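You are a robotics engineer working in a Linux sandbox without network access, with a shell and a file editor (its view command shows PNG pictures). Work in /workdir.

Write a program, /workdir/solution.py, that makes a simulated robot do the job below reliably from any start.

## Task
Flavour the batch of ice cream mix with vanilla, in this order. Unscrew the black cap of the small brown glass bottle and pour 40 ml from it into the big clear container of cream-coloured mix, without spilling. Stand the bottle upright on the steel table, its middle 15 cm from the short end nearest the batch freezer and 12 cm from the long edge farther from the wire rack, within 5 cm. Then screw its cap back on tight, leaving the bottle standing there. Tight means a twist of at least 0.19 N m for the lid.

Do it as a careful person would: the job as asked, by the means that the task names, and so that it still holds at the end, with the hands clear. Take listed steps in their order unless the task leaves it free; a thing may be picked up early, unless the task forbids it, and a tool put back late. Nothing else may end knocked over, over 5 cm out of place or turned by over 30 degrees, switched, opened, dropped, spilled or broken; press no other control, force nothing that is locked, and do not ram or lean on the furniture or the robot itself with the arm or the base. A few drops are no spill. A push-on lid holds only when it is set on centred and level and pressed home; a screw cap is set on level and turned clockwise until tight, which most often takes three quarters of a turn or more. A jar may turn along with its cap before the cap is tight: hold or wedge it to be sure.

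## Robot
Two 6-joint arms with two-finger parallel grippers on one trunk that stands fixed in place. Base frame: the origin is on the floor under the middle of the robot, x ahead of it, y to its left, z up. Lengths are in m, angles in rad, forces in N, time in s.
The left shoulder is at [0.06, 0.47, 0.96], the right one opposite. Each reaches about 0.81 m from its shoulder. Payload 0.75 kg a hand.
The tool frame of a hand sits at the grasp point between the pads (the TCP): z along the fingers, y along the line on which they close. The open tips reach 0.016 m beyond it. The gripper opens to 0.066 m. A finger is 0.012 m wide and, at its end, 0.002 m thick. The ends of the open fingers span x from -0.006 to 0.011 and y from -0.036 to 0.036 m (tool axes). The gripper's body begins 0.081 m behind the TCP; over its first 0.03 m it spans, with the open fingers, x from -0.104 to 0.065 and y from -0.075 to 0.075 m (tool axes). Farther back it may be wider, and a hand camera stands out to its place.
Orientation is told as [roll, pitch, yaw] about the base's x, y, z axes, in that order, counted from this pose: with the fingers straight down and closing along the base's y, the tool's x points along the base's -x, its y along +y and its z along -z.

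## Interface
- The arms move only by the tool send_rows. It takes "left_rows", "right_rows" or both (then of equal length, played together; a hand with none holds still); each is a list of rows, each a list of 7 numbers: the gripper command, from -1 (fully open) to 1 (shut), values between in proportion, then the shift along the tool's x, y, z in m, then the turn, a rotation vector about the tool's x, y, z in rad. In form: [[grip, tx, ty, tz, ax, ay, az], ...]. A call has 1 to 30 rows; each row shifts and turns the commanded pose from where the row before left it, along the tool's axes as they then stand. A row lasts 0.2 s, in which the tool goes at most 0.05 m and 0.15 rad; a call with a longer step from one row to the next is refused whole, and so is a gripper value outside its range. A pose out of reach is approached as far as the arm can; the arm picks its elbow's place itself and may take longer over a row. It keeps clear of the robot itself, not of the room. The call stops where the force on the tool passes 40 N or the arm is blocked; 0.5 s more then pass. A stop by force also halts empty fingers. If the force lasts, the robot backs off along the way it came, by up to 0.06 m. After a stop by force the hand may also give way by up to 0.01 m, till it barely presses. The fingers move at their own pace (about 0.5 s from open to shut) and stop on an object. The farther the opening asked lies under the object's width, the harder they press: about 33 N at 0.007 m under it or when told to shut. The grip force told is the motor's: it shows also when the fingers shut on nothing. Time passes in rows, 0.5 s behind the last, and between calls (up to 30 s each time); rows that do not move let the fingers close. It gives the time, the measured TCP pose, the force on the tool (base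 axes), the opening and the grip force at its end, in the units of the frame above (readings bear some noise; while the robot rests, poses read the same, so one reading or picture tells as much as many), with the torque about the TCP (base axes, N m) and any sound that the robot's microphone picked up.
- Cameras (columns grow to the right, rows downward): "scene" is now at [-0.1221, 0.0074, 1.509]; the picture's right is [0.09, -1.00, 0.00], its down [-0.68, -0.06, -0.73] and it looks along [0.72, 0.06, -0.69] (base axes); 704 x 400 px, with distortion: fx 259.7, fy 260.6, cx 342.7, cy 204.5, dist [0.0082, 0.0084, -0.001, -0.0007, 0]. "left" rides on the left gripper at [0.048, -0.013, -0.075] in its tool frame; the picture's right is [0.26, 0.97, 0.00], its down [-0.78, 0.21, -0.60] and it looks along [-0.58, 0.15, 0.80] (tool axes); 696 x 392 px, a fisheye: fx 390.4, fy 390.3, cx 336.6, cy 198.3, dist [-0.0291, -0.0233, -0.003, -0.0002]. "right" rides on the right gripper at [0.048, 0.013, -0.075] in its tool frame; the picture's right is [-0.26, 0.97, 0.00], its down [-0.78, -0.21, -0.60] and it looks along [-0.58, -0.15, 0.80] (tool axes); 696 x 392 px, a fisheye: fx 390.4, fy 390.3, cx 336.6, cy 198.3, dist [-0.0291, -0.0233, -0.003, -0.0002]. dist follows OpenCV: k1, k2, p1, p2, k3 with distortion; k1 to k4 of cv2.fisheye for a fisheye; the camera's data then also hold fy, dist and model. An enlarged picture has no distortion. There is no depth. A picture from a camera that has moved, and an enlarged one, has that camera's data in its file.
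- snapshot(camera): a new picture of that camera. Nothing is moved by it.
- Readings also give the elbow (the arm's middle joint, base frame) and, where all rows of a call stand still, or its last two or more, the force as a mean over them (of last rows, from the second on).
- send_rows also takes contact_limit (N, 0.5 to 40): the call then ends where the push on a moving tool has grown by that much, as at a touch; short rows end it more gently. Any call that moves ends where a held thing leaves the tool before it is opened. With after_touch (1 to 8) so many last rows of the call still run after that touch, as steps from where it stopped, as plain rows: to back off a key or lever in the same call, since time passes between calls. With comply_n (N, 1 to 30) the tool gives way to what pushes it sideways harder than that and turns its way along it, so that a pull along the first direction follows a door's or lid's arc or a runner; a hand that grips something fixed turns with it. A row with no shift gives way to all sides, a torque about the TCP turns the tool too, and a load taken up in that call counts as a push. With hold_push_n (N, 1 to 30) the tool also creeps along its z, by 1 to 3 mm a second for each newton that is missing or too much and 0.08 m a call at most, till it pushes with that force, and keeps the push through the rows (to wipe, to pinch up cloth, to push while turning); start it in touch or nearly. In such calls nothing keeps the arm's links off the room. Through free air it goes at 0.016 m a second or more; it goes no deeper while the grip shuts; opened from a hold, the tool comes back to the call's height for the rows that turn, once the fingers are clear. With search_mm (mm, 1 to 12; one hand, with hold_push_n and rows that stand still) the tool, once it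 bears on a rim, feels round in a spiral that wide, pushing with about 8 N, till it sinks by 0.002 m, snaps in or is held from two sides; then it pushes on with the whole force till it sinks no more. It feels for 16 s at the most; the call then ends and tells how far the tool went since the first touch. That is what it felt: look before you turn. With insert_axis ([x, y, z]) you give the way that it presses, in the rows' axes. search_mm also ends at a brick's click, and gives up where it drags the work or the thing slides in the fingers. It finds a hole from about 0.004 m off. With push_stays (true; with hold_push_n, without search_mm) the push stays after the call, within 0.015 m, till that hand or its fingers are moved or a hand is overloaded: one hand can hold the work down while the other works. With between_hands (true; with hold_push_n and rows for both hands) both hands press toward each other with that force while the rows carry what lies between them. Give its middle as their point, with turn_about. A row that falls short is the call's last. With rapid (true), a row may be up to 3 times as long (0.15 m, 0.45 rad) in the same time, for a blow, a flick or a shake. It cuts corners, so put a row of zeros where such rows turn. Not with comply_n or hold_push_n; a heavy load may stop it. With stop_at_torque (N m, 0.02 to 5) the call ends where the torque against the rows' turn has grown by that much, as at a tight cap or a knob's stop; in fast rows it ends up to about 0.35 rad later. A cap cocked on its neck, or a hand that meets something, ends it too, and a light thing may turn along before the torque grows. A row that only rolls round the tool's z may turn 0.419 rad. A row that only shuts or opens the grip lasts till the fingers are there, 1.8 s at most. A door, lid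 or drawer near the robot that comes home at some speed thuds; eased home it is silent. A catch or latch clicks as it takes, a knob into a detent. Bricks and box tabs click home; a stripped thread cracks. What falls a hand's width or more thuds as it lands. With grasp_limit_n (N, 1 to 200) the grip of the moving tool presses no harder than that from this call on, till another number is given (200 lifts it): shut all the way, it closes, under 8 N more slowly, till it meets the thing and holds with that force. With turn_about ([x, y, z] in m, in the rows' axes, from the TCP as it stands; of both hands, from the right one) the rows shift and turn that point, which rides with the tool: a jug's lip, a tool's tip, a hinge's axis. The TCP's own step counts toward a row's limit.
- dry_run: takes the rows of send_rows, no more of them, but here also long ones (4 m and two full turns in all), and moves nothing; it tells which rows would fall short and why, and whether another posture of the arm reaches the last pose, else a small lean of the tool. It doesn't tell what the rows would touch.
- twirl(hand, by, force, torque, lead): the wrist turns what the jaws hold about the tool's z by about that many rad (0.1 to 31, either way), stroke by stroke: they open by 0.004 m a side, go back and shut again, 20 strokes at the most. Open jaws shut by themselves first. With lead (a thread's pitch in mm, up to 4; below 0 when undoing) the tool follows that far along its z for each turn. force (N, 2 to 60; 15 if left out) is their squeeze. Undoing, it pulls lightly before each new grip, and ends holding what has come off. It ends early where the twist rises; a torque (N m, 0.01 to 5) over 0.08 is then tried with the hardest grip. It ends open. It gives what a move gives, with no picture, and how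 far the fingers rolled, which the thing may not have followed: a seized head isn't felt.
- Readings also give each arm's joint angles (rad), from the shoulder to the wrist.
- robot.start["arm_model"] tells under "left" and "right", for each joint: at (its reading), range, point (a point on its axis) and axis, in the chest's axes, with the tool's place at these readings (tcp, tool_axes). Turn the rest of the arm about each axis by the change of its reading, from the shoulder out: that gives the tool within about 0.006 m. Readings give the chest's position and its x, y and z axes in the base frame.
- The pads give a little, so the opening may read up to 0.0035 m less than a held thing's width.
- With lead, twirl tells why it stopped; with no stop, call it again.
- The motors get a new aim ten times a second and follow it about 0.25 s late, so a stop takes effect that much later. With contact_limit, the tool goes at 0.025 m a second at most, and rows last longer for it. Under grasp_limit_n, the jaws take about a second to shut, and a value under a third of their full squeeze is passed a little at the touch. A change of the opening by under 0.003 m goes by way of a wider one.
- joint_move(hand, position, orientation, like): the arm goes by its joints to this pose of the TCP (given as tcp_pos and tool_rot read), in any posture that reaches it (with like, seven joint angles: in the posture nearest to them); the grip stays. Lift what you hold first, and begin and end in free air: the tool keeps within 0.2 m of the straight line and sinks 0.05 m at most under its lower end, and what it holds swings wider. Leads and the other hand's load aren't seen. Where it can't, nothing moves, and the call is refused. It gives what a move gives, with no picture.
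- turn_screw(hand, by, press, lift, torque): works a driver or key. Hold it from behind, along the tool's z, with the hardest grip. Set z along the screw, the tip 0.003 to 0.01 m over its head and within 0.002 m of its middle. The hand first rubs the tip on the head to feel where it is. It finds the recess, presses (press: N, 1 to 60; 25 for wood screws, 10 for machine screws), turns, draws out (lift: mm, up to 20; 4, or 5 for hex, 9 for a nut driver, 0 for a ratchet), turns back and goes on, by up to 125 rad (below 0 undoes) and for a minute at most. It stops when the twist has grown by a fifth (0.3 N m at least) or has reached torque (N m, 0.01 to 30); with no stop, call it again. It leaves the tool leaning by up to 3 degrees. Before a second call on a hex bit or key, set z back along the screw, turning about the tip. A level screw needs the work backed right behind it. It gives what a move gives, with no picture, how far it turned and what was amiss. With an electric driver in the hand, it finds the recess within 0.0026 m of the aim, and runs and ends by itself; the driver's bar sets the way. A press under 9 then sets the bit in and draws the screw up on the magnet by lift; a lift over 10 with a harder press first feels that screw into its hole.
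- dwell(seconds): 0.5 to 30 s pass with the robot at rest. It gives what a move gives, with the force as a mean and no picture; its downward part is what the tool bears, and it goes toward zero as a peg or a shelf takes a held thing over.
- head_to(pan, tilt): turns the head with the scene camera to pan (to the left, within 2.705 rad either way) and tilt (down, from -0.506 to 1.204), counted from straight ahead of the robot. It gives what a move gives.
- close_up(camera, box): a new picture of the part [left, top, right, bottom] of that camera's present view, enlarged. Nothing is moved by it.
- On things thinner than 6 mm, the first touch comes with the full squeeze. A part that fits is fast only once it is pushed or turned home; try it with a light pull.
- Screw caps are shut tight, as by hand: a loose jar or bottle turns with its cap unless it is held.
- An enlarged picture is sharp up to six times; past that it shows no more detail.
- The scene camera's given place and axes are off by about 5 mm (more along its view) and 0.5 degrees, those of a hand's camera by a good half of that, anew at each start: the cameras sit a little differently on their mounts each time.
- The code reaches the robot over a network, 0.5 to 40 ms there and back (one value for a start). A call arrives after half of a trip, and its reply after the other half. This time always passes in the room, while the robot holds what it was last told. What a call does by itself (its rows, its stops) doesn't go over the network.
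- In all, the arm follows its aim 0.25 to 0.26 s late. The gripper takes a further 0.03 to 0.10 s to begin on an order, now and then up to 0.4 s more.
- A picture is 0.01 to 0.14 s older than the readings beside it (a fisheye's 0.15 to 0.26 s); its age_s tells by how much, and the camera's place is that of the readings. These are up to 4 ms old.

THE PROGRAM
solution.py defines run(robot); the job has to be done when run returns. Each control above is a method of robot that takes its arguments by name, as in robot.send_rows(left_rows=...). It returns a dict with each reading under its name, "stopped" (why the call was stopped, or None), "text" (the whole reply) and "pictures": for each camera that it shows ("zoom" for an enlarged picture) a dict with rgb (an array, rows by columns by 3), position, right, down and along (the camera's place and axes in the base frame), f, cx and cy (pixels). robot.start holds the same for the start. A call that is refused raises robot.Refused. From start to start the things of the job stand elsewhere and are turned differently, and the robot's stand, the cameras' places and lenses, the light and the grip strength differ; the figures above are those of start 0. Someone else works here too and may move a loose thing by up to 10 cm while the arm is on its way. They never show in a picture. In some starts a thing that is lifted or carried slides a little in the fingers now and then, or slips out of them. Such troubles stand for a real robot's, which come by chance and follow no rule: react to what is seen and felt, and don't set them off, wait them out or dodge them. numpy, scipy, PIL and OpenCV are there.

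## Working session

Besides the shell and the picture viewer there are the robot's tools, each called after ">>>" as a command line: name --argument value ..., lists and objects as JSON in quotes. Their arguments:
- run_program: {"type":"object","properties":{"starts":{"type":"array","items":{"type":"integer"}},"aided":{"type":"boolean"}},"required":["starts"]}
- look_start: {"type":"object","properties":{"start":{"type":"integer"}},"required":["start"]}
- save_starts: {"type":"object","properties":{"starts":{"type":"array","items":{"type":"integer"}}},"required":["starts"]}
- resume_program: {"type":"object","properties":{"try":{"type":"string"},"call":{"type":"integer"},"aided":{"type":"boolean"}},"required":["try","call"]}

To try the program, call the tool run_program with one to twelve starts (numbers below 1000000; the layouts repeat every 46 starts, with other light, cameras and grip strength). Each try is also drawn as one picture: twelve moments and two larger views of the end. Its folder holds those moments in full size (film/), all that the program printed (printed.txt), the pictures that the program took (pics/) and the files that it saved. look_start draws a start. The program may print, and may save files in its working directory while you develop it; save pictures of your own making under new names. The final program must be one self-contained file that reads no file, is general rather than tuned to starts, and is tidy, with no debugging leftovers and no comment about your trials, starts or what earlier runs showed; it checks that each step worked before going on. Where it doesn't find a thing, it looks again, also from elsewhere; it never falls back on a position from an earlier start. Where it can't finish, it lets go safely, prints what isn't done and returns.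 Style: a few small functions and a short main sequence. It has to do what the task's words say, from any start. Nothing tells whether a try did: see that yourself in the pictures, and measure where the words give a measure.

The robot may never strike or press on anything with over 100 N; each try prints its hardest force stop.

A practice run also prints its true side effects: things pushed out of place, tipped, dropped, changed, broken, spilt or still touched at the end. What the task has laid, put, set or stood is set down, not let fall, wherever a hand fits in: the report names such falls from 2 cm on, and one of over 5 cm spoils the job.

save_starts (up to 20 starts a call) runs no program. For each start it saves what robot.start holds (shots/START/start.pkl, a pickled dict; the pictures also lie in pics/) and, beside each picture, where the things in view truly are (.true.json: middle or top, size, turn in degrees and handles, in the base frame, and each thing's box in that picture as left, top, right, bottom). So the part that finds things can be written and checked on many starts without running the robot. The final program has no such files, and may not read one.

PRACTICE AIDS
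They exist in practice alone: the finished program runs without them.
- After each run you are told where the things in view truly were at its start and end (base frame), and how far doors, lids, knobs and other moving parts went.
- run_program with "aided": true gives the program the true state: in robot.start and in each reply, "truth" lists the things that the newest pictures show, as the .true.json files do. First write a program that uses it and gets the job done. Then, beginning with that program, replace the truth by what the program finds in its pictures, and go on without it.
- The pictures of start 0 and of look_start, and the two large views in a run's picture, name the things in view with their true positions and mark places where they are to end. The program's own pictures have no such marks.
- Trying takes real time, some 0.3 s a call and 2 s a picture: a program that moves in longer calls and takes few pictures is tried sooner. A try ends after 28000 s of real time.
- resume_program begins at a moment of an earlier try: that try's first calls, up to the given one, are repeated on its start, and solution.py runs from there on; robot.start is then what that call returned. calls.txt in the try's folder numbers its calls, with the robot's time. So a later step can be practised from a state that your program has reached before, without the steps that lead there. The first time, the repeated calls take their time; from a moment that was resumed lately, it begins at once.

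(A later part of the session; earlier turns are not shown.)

```bash
cd /workdir; cat src/e_arm.py src/f_pose.py
```

```text
# ---------------------------------------------------------------- the arms

UPPER_ARM, FOREARM, HAND, ELBOW_OFFSET = .3059, .300, .1997, .1974
FINGERS_DOWN = np.diag([-1.0, 1, -1])
STICTION = np.array([.0015, .014, 0, .006, .006, .006, .010])      # each joint's lag, either way
OPEN, AJAR, SHUT = -1.0, -0.3, 1.0


def difference(start, end):
    return np.r_[end[0] - start[0], Rotation.from_matrix(end[1] @ start[1].T).as_rotvec()]


class Arm:
    """One arm with its camera. A pose is (position, axes) of the tool."""

    def __init__(self, robot, side, readings):
        self.robot, self.side, self.readings = robot, side, readings
        self.sign = 1 if side == "right" else -1
        self.shoulder = np.array([.06, -.47 * self.sign, .96])
        self.grip, self.slack, self.ordered = OPEN, np.zeros(7), np.zeros(3)
        self.load, self.up = None, UP
        self.lens = robot.start["pictures"][side]
        self.mount = mount_error(self.lens, self.sign)

    def read(self, name):
        return np.array(self.readings[f"{self.side}_{name}"])

    def pose(self):
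        return self.read("tcp_pos"), Rotation.from_euler("xyz", self.read("tool_rot")).as_matrix() @ FINGERS_DOWN

    def outward(self, point):
        return bearing(point - self.shoulder)

    def forward(self, q):
        base = turned(UP * self.sign * q[0])
        forearm = base @ turned([0, q[1] + q[3], 0])
        axes = forearm @ Rotation.from_euler("ZYZ", q[4:] * [self.sign, 1, self.sign]).as_matrix()
        upper = base @ turned([0, q[1] + ELBOW_OFFSET, 0])
        return self.shoulder + UPPER_ARM * upper[:, 2] + FOREARM * forearm[:, 2] + HAND * axes[:, 2], axes

    def inverse(self, pose):
        """Joint angles for a pose, with the forearm twisted least."""
        wrist = pose[0] - HAND * pose[1][:, 2] - self.shoulder
        span, slope = np.linalg.norm(wrist), np.arctan2(np.hypot(*wrist[:2]), wrist[2])
        upper, lower = [np.arccos(np.clip((a * a + span * span - b * b) / (2 * a * span), -1, 1))
                        for a, b in ((UPPER_ARM, FOREARM), (FOREARM, UPPER_ARM))]
        hand = (turned(UP * bearing(wrist)) @ turned([0, slope + lower, 0])).T @ pose[1]
        twist = np.arctan(hand[1, 2] / hand[0, 2]) if abs(hand[2, 2]) < 1 - 1e-6 else 0.0
        hand = turned(-UP * twist) @ hand
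        bend, roll = np.arctan2(hand[0, 2], hand[2, 2]), np.arctan2(hand[1, 0], hand[1, 1])
        return [self.sign * bearing(wrist), slope - upper - ELBOW_OFFSET, 0.0,
                upper + lower + ELBOW_OFFSET, self.sign * twist, bend, self.sign * roll]

    def send(self, rows, **options):
        """Play rows of shifts and turns; tells whether they were stopped."""
        for i in range(0, len(rows), 30):
            batch = [[self.grip, *map(float, row)] for row in rows[i:i + 30]]
            self.readings.update(self.robot.send_rows(**{f"{self.side}_rows": batch}, **options))
            if self.readings["stopped"]:
                self.slack = np.zeros(7)
                return True
        return False

    def set_grip(self, grip):
        self.grip = grip
        self.send(np.zeros((2, 6)))
        return float(self.read("grip_width"))

    def follow(self, poses, pace=.02):
        """Go along straight lines through the poses."""
        (position, axes), rows = self.pose(), []
        for end in poses:
            turn = Rotation.from_matrix(axes.T @ end[1]).as_rotvec()
            count = int(max(np.linalg.norm(end[0] - position) / pace, np.linalg.norm(turn) / .12)) + 1
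            for _ in range(count):
                rows.append([*((end[0] - position) @ axes / count), *(turn / count)])
                axes = axes @ turned(turn / count)
            self.ordered, position = self.ordered + end[0] - position, end[0]
        return self.send(rows + [np.zeros(6)])

    def nudge(self, pose, pace=.02):
        """One move toward the pose, longer by the lag of each joint that has to reverse."""
        q, scale = self.read("joint angles"), np.repeat([1, .15], 3)
        jacobian = np.array([difference(self.forward(q), self.forward(q + 1e-5 * e)) * 1e5
                             for e in np.eye(7)]).T
        scaled = jacobian * scale[:, None]
        wanted = np.linalg.solve(scaled.T @ scaled + .012 ** 2 * np.eye(7),
                                 scaled.T @ (difference(self.pose(), pose) * scale))
        moving = np.abs(wanted) > [.0008, .0012, 1, .002, .005, .004, .005]
        take_up = np.where(moving, np.sign(wanted) * STICTION - self.slack, 0)
        extra = jacobian @ take_up
        if self.follow([(pose[0] + extra[:3], turned(extra[3:]) @ pose[1])], pace):
            return True
        left_over = np.where(np.abs(wanted) < .03, wanted - (self.read("joint angles") - q), np.sign(wanted))
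        self.slack = np.clip(self.slack + take_up + left_over, -STICTION, STICTION)
        return False

    def settle(self, pose, within=.0012, pace=.02):
        """Bring the tool to the pose despite sag and friction."""
        for attempt in range(10):
            error = difference(self.pose(), pose) * (1 - attempt / 14)
            if np.linalg.norm(error[:3]) < within and np.linalg.norm(error[3:]) < 10 * within:
                return
            stretched = self.read("joint angles")[3] < 1.3      # friction alone may stop it then
            if self.nudge(pose, min(pace, .006) if stretched and attempt else pace) and not stretched:
                raise Trouble(f"the {self.side} arm was stopped: {self.readings['stopped']}")
        if np.linalg.norm(self.pose()[0] - pose[0]) > .004 + 2 * within:
            raise Trouble(f"the {self.side} arm does not get where it should")

    def swing(self, pose):
        """Go to the pose by the joints; where there is no way, from a little higher."""
        angles = Rotation.from_matrix(pose[1] @ FINGERS_DOWN).as_euler("xyz")
        for _ in range(4):
            before = self.read("joint angles")
            try:
                self.readings.update(self.robot.joint_move(
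                    hand=self.side, position=pose[0].tolist(), orientation=angles.tolist(),
                    like=[float(q) for q in self.inverse(pose)]))
            except self.robot.Refused:
                self.shift(UP * .04, .015)
                continue
            self.slack = np.sign(self.read("joint angles") - before) * STICTION
            if not self.readings["stopped"]:
                return
            if self.read("joint angles")[3] > 1.3:
                raise Trouble(f"the {self.side} arm was stopped: {self.readings['stopped']}")
        raise Trouble(f"the {self.side} arm finds no way")

    def shift(self, offset, within=.004, pace=.02):
        position, axes = self.pose()
        self.settle((position + offset, axes), within, pace)

    def touch_down(self, path, depth, ease):
        """Lower the tool along path(height) till it stops following; tells the height reached.

        Height 0 is where the touch is expected, and it is sought down to -depth.
        With ease, the push is taken off again.
        """
        base, up = path(0)[0], unit(path(.01)[0] - path(0)[0])
        heights, lags = [(self.pose()[0] - base) @ up], []
        while heights[-1] > -depth and not self.nudge(path(heights[-1] - .004), pace=.0025):
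            heights.append((self.pose()[0] - base) @ up)
            lags.append(heights[-1] - self.ordered @ up)
            push = lags[-1] - min(lags)
            if heights[-2] - heights[-1] < .0015 and push > (.005 if heights[-1] < .004 else .013):
                if ease:
                    self.send([[*(up @ self.pose()[1] * push), 0, 0, 0]])
                break
        return heights[-1]

    def placed(self, pic):
        pic, (position, axes) = mounted(pic, self.sign, self.mount), self.pose()
        return dict(pic, position=position + axes @ pic["position"],
                    **{k: axes @ pic[k] for k in ("right", "down", "along")})

    def look(self, shape, foot, axis, reach, lean):
        """Find a thing near the given place in a new picture: (picture, foot, axis)."""
        self.readings.update(self.robot.dwell(seconds=.5))      # pictures are older than readings
        margin = np.max(reach) + .004
        pic = self.placed(enlarge(self.robot, self.side, self.placed(self.lens), shape, foot, axis, margin))
        if self.load and self.load.shape is CAP and shape is not CAP:
            position, axes = self.pose()
            pic["held_cap"] = position + axes @ (self.load.foot + self.load.axis * .0075)
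        foot, axis, seen = fit(pic, shape, foot, axis, reach, lean)
        if seen < .45:
            raise Trouble(f"the {self.side} camera does not see the thing where it was")
        return pic, foot, axis


# ---------------------------------------------------------------- poses and approaches

Hold = namedtuple("Hold", "shape foot axis")        # a thing's place in the tool frame
PITCH, GRIP_HEIGHT = np.radians(12), .072
CAP_HOLD = Hold(CAP, UP * .019, -UP)
SIDE_AXIS = -np.array([np.cos(PITCH), 0, np.sin(PITCH)])
SIDE_FOOT = -GRIP_HEIGHT * SIDE_AXIS - [0, 0, .003]


def side_yaw(arm, point):
    """The fingers point away from the shoulder; close to it, the wrist has to stand aside."""
    return arm.outward(point) + np.clip((.47 - apart(point, arm.shoulder)) * 4.2, 0, .55)


def side_pose(arm, foot, up, gap=0.0, hold=Hold(None, SIDE_FOOT, SIDE_AXIS)):
    """The pose that holds a bottle by its body, or stands short of that by gap."""
    ahead = heading(side_yaw(arm, foot + up * GRIP_HEIGHT))
    pitch = np.arcsin(up @ ahead) - np.arcsin(hold.axis[2])
    axes = frame(ahead * np.cos(pitch) - UP * np.sin(pitch), -up)
    return foot - axes @ (hold.foot + [0, 0, gap]), axes


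def top_pose(arm, top, up, turn, gap=0.0):
    """The pose that holds a cap from above, the hand's motor turned that far from outward."""
    position, ahead = top + up * (.004 + gap), heading(arm.outward(top))
    axes = frame(-up, -heading(arm.outward(top) + turn))
    for _ in range(40):
        if np.linalg.norm(position - HAND * axes[:, 2] - arm.shoulder) > .598:
            axes = turned(np.cross(ahead, UP) * .01) @ axes
    return position, axes


def hand_turn(arm):
    position, axes = arm.pose()
    return wrap(bearing(-axes[:, 0]) - arm.outward(position))


def free_turns(arm, place, container):
    """The widest range in which the hand turns over a place with its motor clear of the container."""
    turns = np.linspace(-2.8, 2.8, 57)
    room = apart(place + .107 * heading(arm.outward(place) + turns), container) - .165
    runs = np.split(turns, np.flatnonzero(room < min(0, np.median(room))))
    return max(runs, key=len)[[1, -1]]


def fold(arm, yaw, hold=Hold(None, SIDE_FOOT, SIDE_AXIS)):
    """Draw the hand in, level and high above everything on the table, and point it toward yaw."""
    pitch = -np.arcsin(hold.axis[2])
    for ahead in heading(np.array([arm.read("joint angles")[0] * arm.sign, yaw])):
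        axes = frame(ahead * np.cos(pitch) - UP * np.sin(pitch), -UP)
        pose = arm.shoulder + ahead * .36 + UP * .38, axes
        if np.linalg.norm(difference(arm.pose(), pose)) > .08:
            arm.swing(pose)


def hover(arm, top, turn):
    """Bring the hand, fingers down, to well above a cap's or a bottle's top."""
    fold(arm, arm.outward(top))
    arm.swing(top_pose(arm, arm.shoulder + .3 * heading(arm.outward(top)) + UP * .2, UP, turn))
    arm.swing(top_pose(arm, top * [1, 1, 0] + UP * (TABLE_Z + .22), UP, turn))


def withdraw(arm):
    """Take the hand out of the way, first straight off what it was at."""
    position, axes = arm.pose()
    if position[2] < 1.2 and axes[2, 2] < -.7:
        above = position * [1, 1, 0] + UP * max(position[2] + .05, TABLE_Z + .2)
        arm.settle(top_pose(arm, above, UP, hand_turn(arm)), .02)
        arm.swing(top_pose(arm, arm.shoulder + .3 * heading(arm.outward(above)) + UP * .24, UP,
                           hand_turn(arm)))
    elif position[2] < 1.2:
        arm.settle((position - axes[:, 2] * .04, axes), .02, .006)
        back = np.clip(apart(position, arm.shoulder) - .33, .11, .18)
        arm.settle((position - axes[:, 2] * back, axes), .025, .015)
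    fold(arm, .3 * arm.sign)


def close_in(arm, shape, foot, up, pose_at, gaps, lean=.06):
    """Go through the gaps toward a thing, looking at each; tells what the last look showed."""
    for gap, reach in zip(gaps, (.03, .008, .005)):
        arm.settle(pose_at(foot, up, gap), .004)
        pic, foot, up = arm.look(shape, foot, up, reach, lean)
    return pic, foot, up


def grip(arm, width):
    if abs(arm.set_grip(SHUT) - width) > .003:
        raise Trouble(f"the {arm.side} hand has not got hold")


def look_at_load(arm, reach):
    """Measure anew how the load sits in the fingers; returns the picture, in the tool frame."""
    shape, foot, axis = arm.load
    arm.readings.update(arm.robot.dwell(seconds=.5))
    lens = mounted(arm.lens, arm.sign, arm.mount)
    pic = mounted(enlarge(arm.robot, arm.side, lens, shape, foot, axis, reach), arm.sign, arm.mount)
    foot, axis, seen = fit(pic, shape, foot, axis, (reach, .001, reach), .04)
    if seen > .45:
        arm.load = Hold(shape, foot, axis)
    return pic


def twist(arm, angle, lead=0.0, pace=.25, **options):
    """Roll the hand clockwise, following a thread of that lead; tells whether it was stopped."""
    count = int(abs(angle) / pace) + 1
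    return arm.send([np.array([0, 0, lead / (2 * np.pi), 0, 0, 1]) * angle / count] * count, **options)


def regrip(arm, turn):
    position = arm.pose()[0]
    arm.set_grip(AJAR)
    twist(arm, hand_turn(arm) - turn, pace=.35)
    arm.settle((position, arm.pose()[1]), .002, .005)
    grip(arm, CAP_WIDTH)
```

```bash
cd /workdir; cat src/g_job.py
```

```text
# ---------------------------------------------------------------- the job

class Job:
    """What is known of the table, and the steps. Each step starts by looking, with both hands away."""

    def __init__(self, robot):
        self.robot, self.readings = robot, dict(robot.start)
        self.arms = [Arm(robot, side, self.readings) for side in ("right", "left")]
        self.worker = self.helper = self.table = self.container = self.bottle = None
        self.cap = self.full = None
        self.shape, self.poured, self.offset = CAPPED_BOTTLE, 0.0, np.zeros(3)

    def views(self):
        """Pictures from the head, each further one with the head turned otherwise."""
        yield self.robot.snapshot(camera="scene")["pictures"]["scene"]
        for pan, tilt in ((-.45, .8), (.35, .8), (0, .75)):
            self.robot.head_to(pan=pan, tilt=tilt)
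            self.readings.update(self.robot.dwell(seconds=.5))
            yield self.robot.snapshot(camera="scene")["pictures"]["scene"]

    def spot(self, pic, shape, expected):
        """A thing's foot, looked for where expected and then all over; and an enlarged picture."""
        for guess in ([expected] if expected is not None else []) + [None]:
            if guess is None:
                score, guess = find_cap(pic, self.table, self.bottle) if shape is CAP else (
                    find_bottle(pic, self.table, shape))
                if score < .25:
                    break
            zoom = enlarge(self.robot, "scene", pic, shape, guess, UP, .025)
            foot, _, seen = fit(zoom, shape, guess, UP, (.02, .02, .0005), .005)
            if seen > .5:
                return foot, zoom
        return None, None

    def locate(self, shape, expected):
        for pic in self.views():
            foot, zoom = self.spot(pic, shape, expected)
            if foot is not None:
                return foot, zoom
        raise Trouble(f"the {'cap' if shape is CAP else 'bottle'} is not to be seen standing")

    def locate_container(self):
        for pic in self.views():
            score, place = find_container(pic, self.container)
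            if score > 1.1:
                self.container = place
                return pic
        raise Trouble("the container of mix is not to be seen")

    def survey(self):
        self.locate_container()
        for pic in self.views():
            score, self.table = find_table(pic, self.container)
            if score > .6:
                goal = self.table.point(*GOAL_ON_TABLE)
                self.worker, self.helper = sorted(self.arms, key=lambda a: apart(goal, a.shoulder))
                return
        raise Trouble("the table's corner is not to be seen")

    def places(self):
        return self.table.point(*np.meshgrid(np.arange(.04, .34, .004), np.arange(.04, .24, .004))
                                ).reshape(-1, 3)

    def awkwardness(self, places):
        """How far places lie outside the clear patch where both hands can work on the bottle."""
        along, inward = self.table.coordinates(places).T
        near, far = apart(places, self.worker.shoulder), apart(places, self.helper.shoulder)
        return np.maximum([.06 - along, along - .3, .05 - inward, inward - .16, .37 - near,
                           2 * (near - .505), .52 - far, far - .745,
                           .22 - apart(places, self.container)], 0).sum(0)

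    def handy_place(self, near, within):
        places = self.places()
        places = places[apart(places, near) < within]
        return places[np.argmin(self.awkwardness(places) + .1 * apart(places, near))]

    def goal(self):
        return self.handy_place(self.table.point(*GOAL_ON_TABLE), .027)

    def cap_place(self):
        """A free place for the cap, off the worker's ways to the bottle and to its goal."""
        places, arm = self.places(), self.worker
        along, inward = self.table.coordinates(places).T
        room = [apart(places, self.container) - .2, along - .03, .31 - along, inward - .03,
                .53 - apart(places, arm.shoulder), apart(places, arm.shoulder) - .22]
        for foot in (self.bottle, self.goal()):
            way = foot - np.arange(0, .3, .01)[:, None] * heading(side_yaw(arm, foot))
            room += [apart(places, foot) - .125, apart(places[:, None], way).min(1) - .065]
        return places[np.min(room, 0).argmax()]

    def hold_bottle(self, arm):
        """Grip the standing bottle by its body; tells what the last look at it showed."""
        fold(arm, arm.outward(self.bottle))
        position, axes = side_pose(arm, self.bottle, UP, .11)
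        arm.swing((position + UP * .1, axes))
        pic, foot, up = close_in(arm, self.shape, self.bottle, UP,
                                 lambda *at: side_pose(arm, *at), (.11, .06, .025))
        short = np.clip(apart(foot, arm.shoulder) - .72, 0, .008)
        arm.settle(side_pose(arm, foot, up, short), pace=.008)
        grip(arm, BOTTLE_WIDTH)
        return pic, foot, up

    def lift_bottle(self, arm):
        pic, foot, up = self.hold_bottle(arm)
        if self.shape is OPEN_BOTTLE and self.full is None:
            self.full = self.measure(pic, foot, up)[0]
        back = turned(-UP * arm.outward(foot))
        self.offset, arm.up = back @ (foot - self.bottle), back @ up
        arm.load = Hold(self.shape, SIDE_FOOT, SIDE_AXIS)
        arm.shift(UP * .025, .008, .008)

    def measure(self, pic, foot, axis):
        """The volume in the bottle, and the upward direction that its surface shows."""
        level, up, clear = liquid_surface(pic, foot, axis)
        if clear < .2:
            raise Trouble("the liquid's level is not to be seen")
        return contents(level), up

    def stand_bottle(self, arm, place):
        """Take the held bottle to a place, low over the table or else round by above; set it down."""
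        def pose_at(point, height):
            ahead = turned(UP * arm.outward(point))
            return side_pose(arm, point + ahead @ self.offset + UP * height, ahead @ arm.up, 0, arm.load)

        if arm.pose()[0][2] > TABLE_Z + .2:
            fold(arm, arm.outward(place), arm.load)
            arm.swing(pose_at(place, .07))
        else:
            for point in np.linspace(self.bottle, place, int(apart(self.bottle, place) / .08) + 2)[1:]:
                arm.settle(pose_at(point, .028), .015, .015)
        look_at_load(arm, .008)
        arm.settle(pose_at(place, .016), .004, .01)
        if arm.touch_down(lambda height: pose_at(place, height), .025, True) < -.025:
            raise Trouble("the bottle does not meet the table")
        self.bottle, arm.load = place, None
        arm.set_grip(OPEN)
        withdraw(arm)

    def carry_bottle(self, wrong, target):
        """Move the bottle to target() for as long as its place is wrong; returns a picture of it."""
        for _ in range(4):
            self.locate_container()
            self.bottle, zoom = self.locate(self.shape, self.bottle)
            if not wrong():
                return zoom
            spans = [apart(np.array([self.bottle, target()]), a.shoulder) for a in self.arms]
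            arm = self.arms[np.argmin([max(s.max() - .66, (.42 - s.min()) / 2, 0) for s in spans])]
            self.lift_bottle(arm)
            self.stand_bottle(arm, target())
        raise Trouble("the bottle does not stay where it is put")

    def lay_cap(self):
        """Set the held cap down on a free place of the table."""
        arm, place = self.worker, self.cap_place()
        turns = np.linspace(*free_turns(arm, place, self.container), 30)
        motors = place + .1 * heading(arm.outward(place) + turns)
        room = np.minimum(apart(motors, self.container) - .11, apart(motors, self.bottle) - .03)
        turn, up = turns[room.argmax()], turned(UP * arm.outward(place)) @ self.top_up
        top = place + UP * (.015 + self.top_rise)
        arm.settle(top_pose(arm, top + UP * .17, up, hand_turn(arm)), .015)
        arm.settle(top_pose(arm, top + UP * .17, up, turn), .015)
        arm.settle(top_pose(arm, top, up, turn, .016), .004)
        if arm.touch_down(lambda height: top_pose(arm, top, up, turn, height), .025, True) < -.025:
            raise Trouble("the cap does not meet the table")
        self.cap, arm.load = place, None
        arm.set_grip(OPEN)
        withdraw(arm)

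    def grip_top(self, turn):
        """Grip the standing bottle's cap, or its neck, from above."""
        arm, height = self.worker, self.shape[-1][1]
        hover(arm, self.bottle, turn)
        _, foot, up = close_in(arm, self.shape, self.bottle, UP,
                               lambda f, u, gap: top_pose(arm, f + u * height, u, turn, gap), (.06, .02))
        arm.settle(top_pose(arm, foot + up * height, up, turn), pace=.008)
        grip(arm, CAP_WIDTH if self.shape is CAPPED_BOTTLE else 2 * MOUTH)
        self.top_up, self.top_rise = turned(-UP * arm.outward(foot)) @ up, foot[2] - TABLE_Z

    def label_error(self, zoom):
        """The turn that would take the label away from the worker, which has to see the liquid."""
        return wrap(side_yaw(self.worker, self.bottle) - label_bearing(zoom, self.bottle))

    def grip_and_turn(self, angle):
        first, last = free_turns(self.worker, self.bottle, self.container)
        self.grip_top(first if angle >= 0 else last)
        if abs(angle) > .4:
            twist(self.worker, -np.clip(angle - np.sign(angle) * .25, first - last, last - first))

    def make_handy(self):
        return self.carry_bottle(lambda: self.awkwardness(self.bottle) > .02,
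                                 lambda: self.handy_place(self.bottle, 1))

    def unscrew(self):
        arm = self.worker
        if self.shape is OPEN_BOTTLE:
            return
        self.grip_and_turn(self.label_error(self.make_handy()))
        self.hold_bottle(self.helper)
        first, last = free_turns(arm, self.bottle, self.container)
        for stroke in range(1, 10):
            regrip(arm, first)
            twist(arm, first - last, LEAD)
            if stroke * (last - first) > 4 and self.cap_comes_off():
                break
        else:
            raise Trouble("the cap does not come off")
        self.shape, arm.load = OPEN_BOTTLE, CAP_HOLD
        arm.settle(top_pose(arm, arm.pose()[0] + UP * .02, UP, last), .008)
        self.helper.set_grip(OPEN)
        withdraw(self.helper)
        self.lay_cap()

    def cap_comes_off(self):
        before = self.worker.pose()
        gap = before[0][2] - self.helper.pose()[0][2]
        self.worker.nudge((before[0] - before[1][:, 2] * .018, before[1]), .004)
        rise = self.worker.pose()[0][2] - self.helper.pose()[0][2] - gap
        if rise > .011 and self.worker.read("grip_width") > CAP_WIDTH - .005:
            return True
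        self.worker.set_grip(AJAR)
        self.worker.settle(before)
        return False

    def pouring_pose(self):
        """Upright over the container, so far to one side that the mouth tips to its middle."""
        arm = self.worker
        span = apart(self.container, arm.shoulder)
        yaw = arm.outward(self.container) - arm.sign * .06 / span
        foot = arm.shoulder * [1, 1, 0] + min(span - .015, .69) * heading(yaw) + UP * (TABLE_Z + .313)
        return side_pose(arm, foot, turned(UP * yaw) @ arm.up, 0, arm.load)

    def tip(self, tilt, up):
        """Roll the bottle to a tilt from up, let it run and right it; tells the tilt reached."""
        arm = self.worker
        axes, rolls = arm.pose()[1], np.arange(0, 1.7, .002) * -arm.sign
        tilts = np.arccos(turned(rolls[:, None] * UP) @ arm.load.axis @ up)
        roll = rolls[np.argmin(np.abs(tilts - tilt))]
        twist(arm, roll + arm.sign * .15, pace=.15)
        twist(arm, -arm.sign * .15, pace=.03)
        self.readings.update(self.robot.dwell(seconds=3))
        reached = np.arccos(arm.pose()[1] @ arm.load.axis @ axes @ up)
        twist(arm, -roll, pace=.15)
        return reached

    def pour(self):
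        arm, lag, reached = self.worker, 0.0, None
        if self.poured > DOSE - 1:
            return
        zoom = self.carry_bottle(lambda: not .3 < apart(self.bottle, arm.shoulder) < .68, self.goal)
        if abs(self.label_error(zoom)) > 1.1:
            self.grip_and_turn(self.label_error(self.make_handy()))
            self.let_go()
        self.lift_bottle(arm)
        fold(arm, arm.outward(self.container), arm.load)
        for dose in range(14):
            self.locate_container()
            pose = self.pouring_pose()
            if apart(arm.pose()[0], pose[0]) > .03:
                arm.swing((pose[0] + UP * .03, pose[1]))
            arm.settle(pose, .006)
            pic = look_at_load(arm, .005)
            left, up = self.measure(pic, *arm.load[1:]) if dose or self.poured else (self.full, arm.load.axis)
            gained, self.poured = self.full - left - self.poured, self.full - left
            if self.poured > DOSE - 1:
                return
            if reached is not None:
                lag = reached - tilt_keeping(left) if gained > 1.5 else (
                    max(lag, reached - tilt_keeping(left)) + .006)
            portion = DOSE - self.poured
            portion *= np.interp(portion, [2, 10, DOSE], [1, .7, .55])
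            reached = self.tip(tilt_keeping(left - portion) + lag, up)
        raise Trouble("the vanilla does not run")

    def stand(self):
        if self.worker.load:
            self.locate_container()
            self.stand_bottle(self.worker, self.goal())
        goal = self.table.point(*GOAL_ON_TABLE)
        self.carry_bottle(lambda: apart(self.bottle, goal) > .038 or apart(self.bottle, self.goal()) > .02,
                          self.goal)

    def take_cap(self):
        arm = self.worker
        self.cap = self.locate(CAP, self.cap)[0]
        turns = np.linspace(*free_turns(arm, self.cap, self.container), 30)
        motors = self.cap + .1 * heading(arm.outward(self.cap) + turns)
        room = np.minimum(apart(motors, self.container) - .11, apart(motors, self.bottle) - .03)
        turn, up = turns[room.argmax()], turned(UP * arm.outward(self.cap)) @ self.top_up
        hover(arm, self.cap, turn)
        _, foot, _ = close_in(arm, CAP, self.cap + UP * self.top_rise, up,
                           lambda f, _, gap: top_pose(arm, f + up * .015, up, turn, gap), (.06, .02), .01)
        arm.settle(top_pose(arm, foot + up * .015, up, turn), pace=.005)
        grip(arm, CAP_WIDTH)
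        arm.load = CAP_HOLD
        arm.settle(top_pose(arm, foot + UP * .19, up, turn), .01)

    def set_cap(self, turn):
        """Lower the held cap onto the neck, till it sits there and not on the rim."""
        arm = self.worker
        foot, up = self.bottle + UP * self.top_rise, turned(UP * arm.outward(self.bottle)) @ self.top_up

        def pose_at(foot, up, gap):
            position, axes = top_pose(arm, foot + up * .141, up, turn, gap)
            return position + axes @ (CAP_HOLD.foot - arm.load.foot), axes

        arm.settle(top_pose(arm, arm.pose()[0], up, turn), .015)
        arm.settle(pose_at(foot, up, .055), .01)
        look_at_load(arm, .005)
        _, foot, up = close_in(arm, OPEN_BOTTLE, foot, up, pose_at, (.055, .04))
        for _ in range(4):
            for gap in (.028, .014):
                arm.settle(pose_at(foot, up, gap), .0012, .005)
                foot = arm.look(NECK, foot, up, .003, .003)[1]
            arm.settle(pose_at(foot, up, .012), .0007, .005)
            arm.touch_down(lambda height: pose_at(foot, up, height), .01, False)
            foot = arm.look(NECK, foot, up, .003, .003)[1]
            look_at_load(arm, .003)
            if (arm.pose()[0] - pose_at(foot, up, 0)[0]) @ up < .004:
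                self.shape, arm.load = CAPPED_BOTTLE, None
                return
        raise Trouble("the cap does not go onto the neck")

    def screw_on(self):
        arm = self.worker
        self.stand()
        last, first = free_turns(arm, self.bottle, self.container)
        if self.shape is OPEN_BOTTLE:
            self.take_cap()
            self.hold_bottle(self.helper)
            self.set_cap(first)
        else:
            self.grip_top(first)
            self.hold_bottle(self.helper)
        for _ in range(8):
            if twist(arm, hand_turn(arm) - last, LEAD, .12, stop_at_torque=.25) and self.snug(first, last):
                return
            regrip(arm, first)
        raise Trouble("the cap does not get tight")

    def snug(self, first, last):
        """Turn on by small steps till the cap stands firm against the hand."""
        arm, torques = self.worker, []
        if hand_turn(arm) - last < .7:
            regrip(arm, first)
        while len(torques) < 20 and not twist(arm, .03):
            torques.append(arm.read("wrist_torque")[2])
            if min(torques[-2:]) > .45 and len(torques) > 1:
                return True
        return np.median(torques[-5:] or [0]) > .3

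    def let_go(self):
        """Set down what is held, open both hands and take them away."""
        for arm in sorted(self.arms, key=lambda a: (a.load is not None, a.pose()[1][2, 2])):
            if arm.load and arm.read("grip_width") > .02:
                self.lay_cap() if arm.load.shape is CAP else self.stand_bottle(arm, self.goal())
            arm.load = None
            arm.set_grip(OPEN)
            withdraw(arm)


def attempt(step, robot):
    """Run a step; tells what went wrong in it, if anything."""
    try:
        step()
    except (Trouble, robot.Refused) as trouble:
        return str(trouble)


def run(robot):
    job = Job(robot)
    steps = [("find the things", job.survey), ("unscrew the cap", job.unscrew),
             ("pour the vanilla", job.pour), ("stand the bottle at its place", job.stand),
             ("screw the cap on", job.screw_on)]
    attempt(job.let_go, robot)
    for number, (name, step) in enumerate(steps):
        for _ in range(4):
            trouble = attempt(step, robot)
            if not trouble:
                break
            print(f"Could not {name}: {trouble}.")
            attempt(job.let_go, robot)
        else:
            print("Not done:", ", ".join(name for name, _ in steps[number:]))
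            return
    attempt(job.let_go, robot)
    print(f"Poured {job.poured:.0f} ml; the bottle stands at its place, its cap tight.")
```

```bash
cd /workdir; cat dev/debug.py; cat dev/build.py; cat show; cat dev/load.py; cat dev/sub.py; ls runs | tail -20; ls dev
```

```text
import pickle as _pk, sys as _sys
_n=[0]; _R={}
def _f(v,n=3): return np.round(np.asarray(v,float),n).tolist()
def _t(): return '[%5.1f #%d]'%(_R['job'].readings['t'] if 'job' in _R else 0,_R.get('calls',0))
_fit=fit
def fit(pic,shape,foot,axis,reach,lean=.06,**kw):
    r=_fit(pic,shape,foot,axis,reach,lean,**kw); _n[0]+=1
    name={id(CAP):'cap',id(OPEN_BOTTLE):'open',id(CAPPED_BOTTLE):'capped',id(NECK):'neck'}.get(id(shape),'?')
    who=_sys._getframe(1).f_code.co_name
    if who=='look': who=_sys._getframe(2).f_code.co_name
    print(_t(),'  fit',_n[0],who,name,'q %.2f'%r[2],'foot',_f(r[0],4),'d mm',_f((r[0]-foot)*1e3,1),'axis',_f(r[1]))
    im=np.ascontiguousarray(pic['rgb'][:,:,::-1]); im=(255*(im/255.)**.6).astype(np.uint8)
    for u,v in outline(pic,shape,r[0],r[1],6)[1]: cv2.circle(im,(int(round(u)),int(round(v))),1,(0,255,0),-1)
    cv2.imwrite('f%03d_%s.jpg'%(_n[0],who),im)
    _pk.dump((dict(pic,rgb=cv2.imencode('.png',pic['rgb'])[1]),name,foot,axis,reach,lean,r),open('f%03d_%s.pkl'%(_n[0],who),'wb'))
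    return r
def _wrap(name,show):
    f=globals()[name]
    def g(*a,**k):
        r=f(*a,**k); print(_t(),' ',name,show(r,*a)); return r
    globals()[name]=g
_wrap('liquid_surface',lambda r,*a:'level %.4f up %s clear %.2f vol %.1f'%(r[0],_f(r[1]),r[2],contents(r[0])))
_wrap('label_bearing',lambda r,*a:'%.0f (yaw %.0f)'%(np.degrees(r),np.degrees(wrap(r+np.pi/2))))
for _name in ('find_container','find_bottle','find_cap'): _wrap(_name,lambda r,*a:'%.2f %s'%(r[0],r[1] if r[1] is None else _f(r[1])))
_wrap('find_table',lambda r,*a:'%.2f goal %s'%(r[0],_f(r[1].point(*GOAL_ON_TABLE))))
_wrap('twist',lambda r,arm,angle,*a:'%.2f -> turn %.2f z %.4f T %.2f w %.4f %s'%(angle,hand_turn(arm),arm.pose()[0][2],arm.read('wrist_torque')[2],arm.read('grip_width'),r or ''))
_wrap('free_turns',lambda r,*a:_f(r,2))
def _meth(cls,name,show=None,enter=False):
    f=getattr(cls,name)
    def g(s,*a,**k):
        if cls is Job: _R['job']=s
        if enter: print(_t(),name.upper(),*[x.side if isinstance(x,Arm) else _f(x) if isinstance(x,np.ndarray) else '' for x in a])
        c=_R.get('calls',0); r=f(s,*a,**k)
        if show: print(_t(),' ',name,show(r,s,*a),'(%d)'%(_R.get('calls',0)-c))
        return r
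    setattr(cls,name,g)
def _err(r,s,pose,*a):
    e=difference(pose,s.pose()); return '%s %s err %s %s q %s F%d'%(s.side[0],_f(pose[0]),_f(e[:3]*1e3,1),_f(np.degrees(e[3:]),1),_f(s.read('joint angles'),2),np.linalg.norm(s.read('contact_force')))
_meth(Arm,'settle',_err); _meth(Arm,'swing',_err)
_meth(Arm,'set_grip',lambda r,s,g:'%s %.1f w %.4f F %.0f'%(s.side[0],g,r,s.read('gripper_force')))
_meth(Arm,'touch_down',lambda r,s,*a:'%s %.4f at %s'%(s.side[0],r,_f(s.pose()[0],4)))
for _name in [n for n in vars(Job) if n in 'survey unscrew pour stand screw_on let_go hold_bottle lift_bottle stand_bottle grip_top lay_cap take_cap set_cap snug'.split()]: _meth(Job,_name,enter=True)
_meth(Job,'tip',lambda r,s,t,u:'aim %.1f reached %.1f poured before %.1f'%(np.degrees(t),np.degrees(r),s.poured))
_nudge=Arm.nudge
def nudge(s,*a,**k):
    r=_nudge(s,*a,**k)
    if _sys._getframe(1).f_code.co_name=='touch_down': print('      down',_f(s.pose()[0],4),'lag %.4f'%(s.pose()[0]-s.ordered)[2],'F',s.read('contact_force'))
    return r
Arm.nudge=nudge
_meth(Job,'cap_comes_off',lambda r,s:r)
_meth(Job,'cap_place',lambda r,s:_f(r))
class _Spy:
    def __init__(s,robot): s._r=robot
    def __getattr__(s,name):
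        f=getattr(s._r,name)
        if name in('start','Refused'): return f
        def g(*a,**k):
            _R['calls']=_R.get('calls',0)+1
            try: r=f(*a,**k)
            except s._r.Refused as e:
                print(_t(),'  REFUSED',name,e); raise
            if r.get('stopped'): print(_t(),'  STOPPED',name,r['stopped'])
            for key in r:
                if 'sound' in key or 'hear' in key:
                    if r[key]: print(_t(),'  SOUND',r[key])
            if k.get('camera')=='scene' and name=='snapshot':
                for t in r.get('truth',[]):
                    if t['name'] in('lid','vanilla extract bottle','clear mix container') and t['centre'][2]<1.45 and not(t['name']=='lid' and t['centre'][2]==1.183):
                        print('        TRUE',t['name'][:7],t['centre'],'yaw',t['yaw'],'tilt',t['tilt'])
            return r
        return g
_run=run
def run(robot): _run(_Spy(robot))
import glob,sys
parts=sorted(glob.glob('/workdir/src/[a-z]*.py'), key=lambda p:p.split('/')[-1].replace('_','0',1))
def source(): return ''.join(open(p).read() for p in parts)
if __name__=='__main__':
    s=source()
    for extra in sys.argv[1:]: s+='\n\n'+open(f'/workdir/dev/{extra}.py').read()
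    open('/workdir/solution.py','w').write(s); print([p.split('/')[-1] for p in parts], s.count('\n'),'lines')
#!/bin/bash
# show RUN [grep pattern]
cut -c1-175 /workdir/runs/$1*/printed.txt | grep -v "TRUE clear" | grep -E "${2:-.}"
import sys,pickle,glob,os
sys.path.insert(0,'/workdir/dev')
import build
exec(build.source())
SH={'cap':CAP,'open':OPEN_BOTTLE,'capped':CAPPED_BOTTLE,'neck':NECK}
def load(path):
    pic,name,foot,axis,reach,lean,r=pickle.load(open(path,'rb'))
    pic=dict(pic,rgb=cv2.imdecode(pic['rgb'],1))
    return pic,name,foot,axis,reach,lean,r
def f(run,n): return glob.glob('/workdir/runs/%s*/f%03d_*.pkl'%(run,n))[0]
def gam(rgb,g=.55): return (255*(np.ascontiguousarray(rgb[:,:,::-1])/255.)**g).astype(np.uint8)
def sub(path,*pairs):
    path='/workdir/'+path; s=open(path).read()
    for a,b in zip(pairs[::2],pairs[1::2]):
        assert s.count(a)>=1,(path,a)
        s=s.replace(a,b)
    open(path,'w').write(s)
def between(path,a,b,new):
    path='/workdir/'+path; s=open(path).read(); i=s.index(a); j=s.index(b,i+1) if b else len(s)
    open(path,'w').write(s[:i]+new+s[j:])
018_start0
019_start0
020_start0
021_start0
022_start1
022_start6
023_start0
024_start0
025_start0
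025_start1
025_start4
025_start5
026_start5
027_start1
028_start4
029_start4
030_start0
030_start1
030_start4
030_start5
__pycache__
build.py
corners.py
debug.py
layouts.pkl
layouts.py
lib.py
load.py
mont.py
offs.npy
rect.py
sub.py
tfit.py
tlabel.py
tscene.py
ttab.py
vis.py
x_res.py
x_time.py
```

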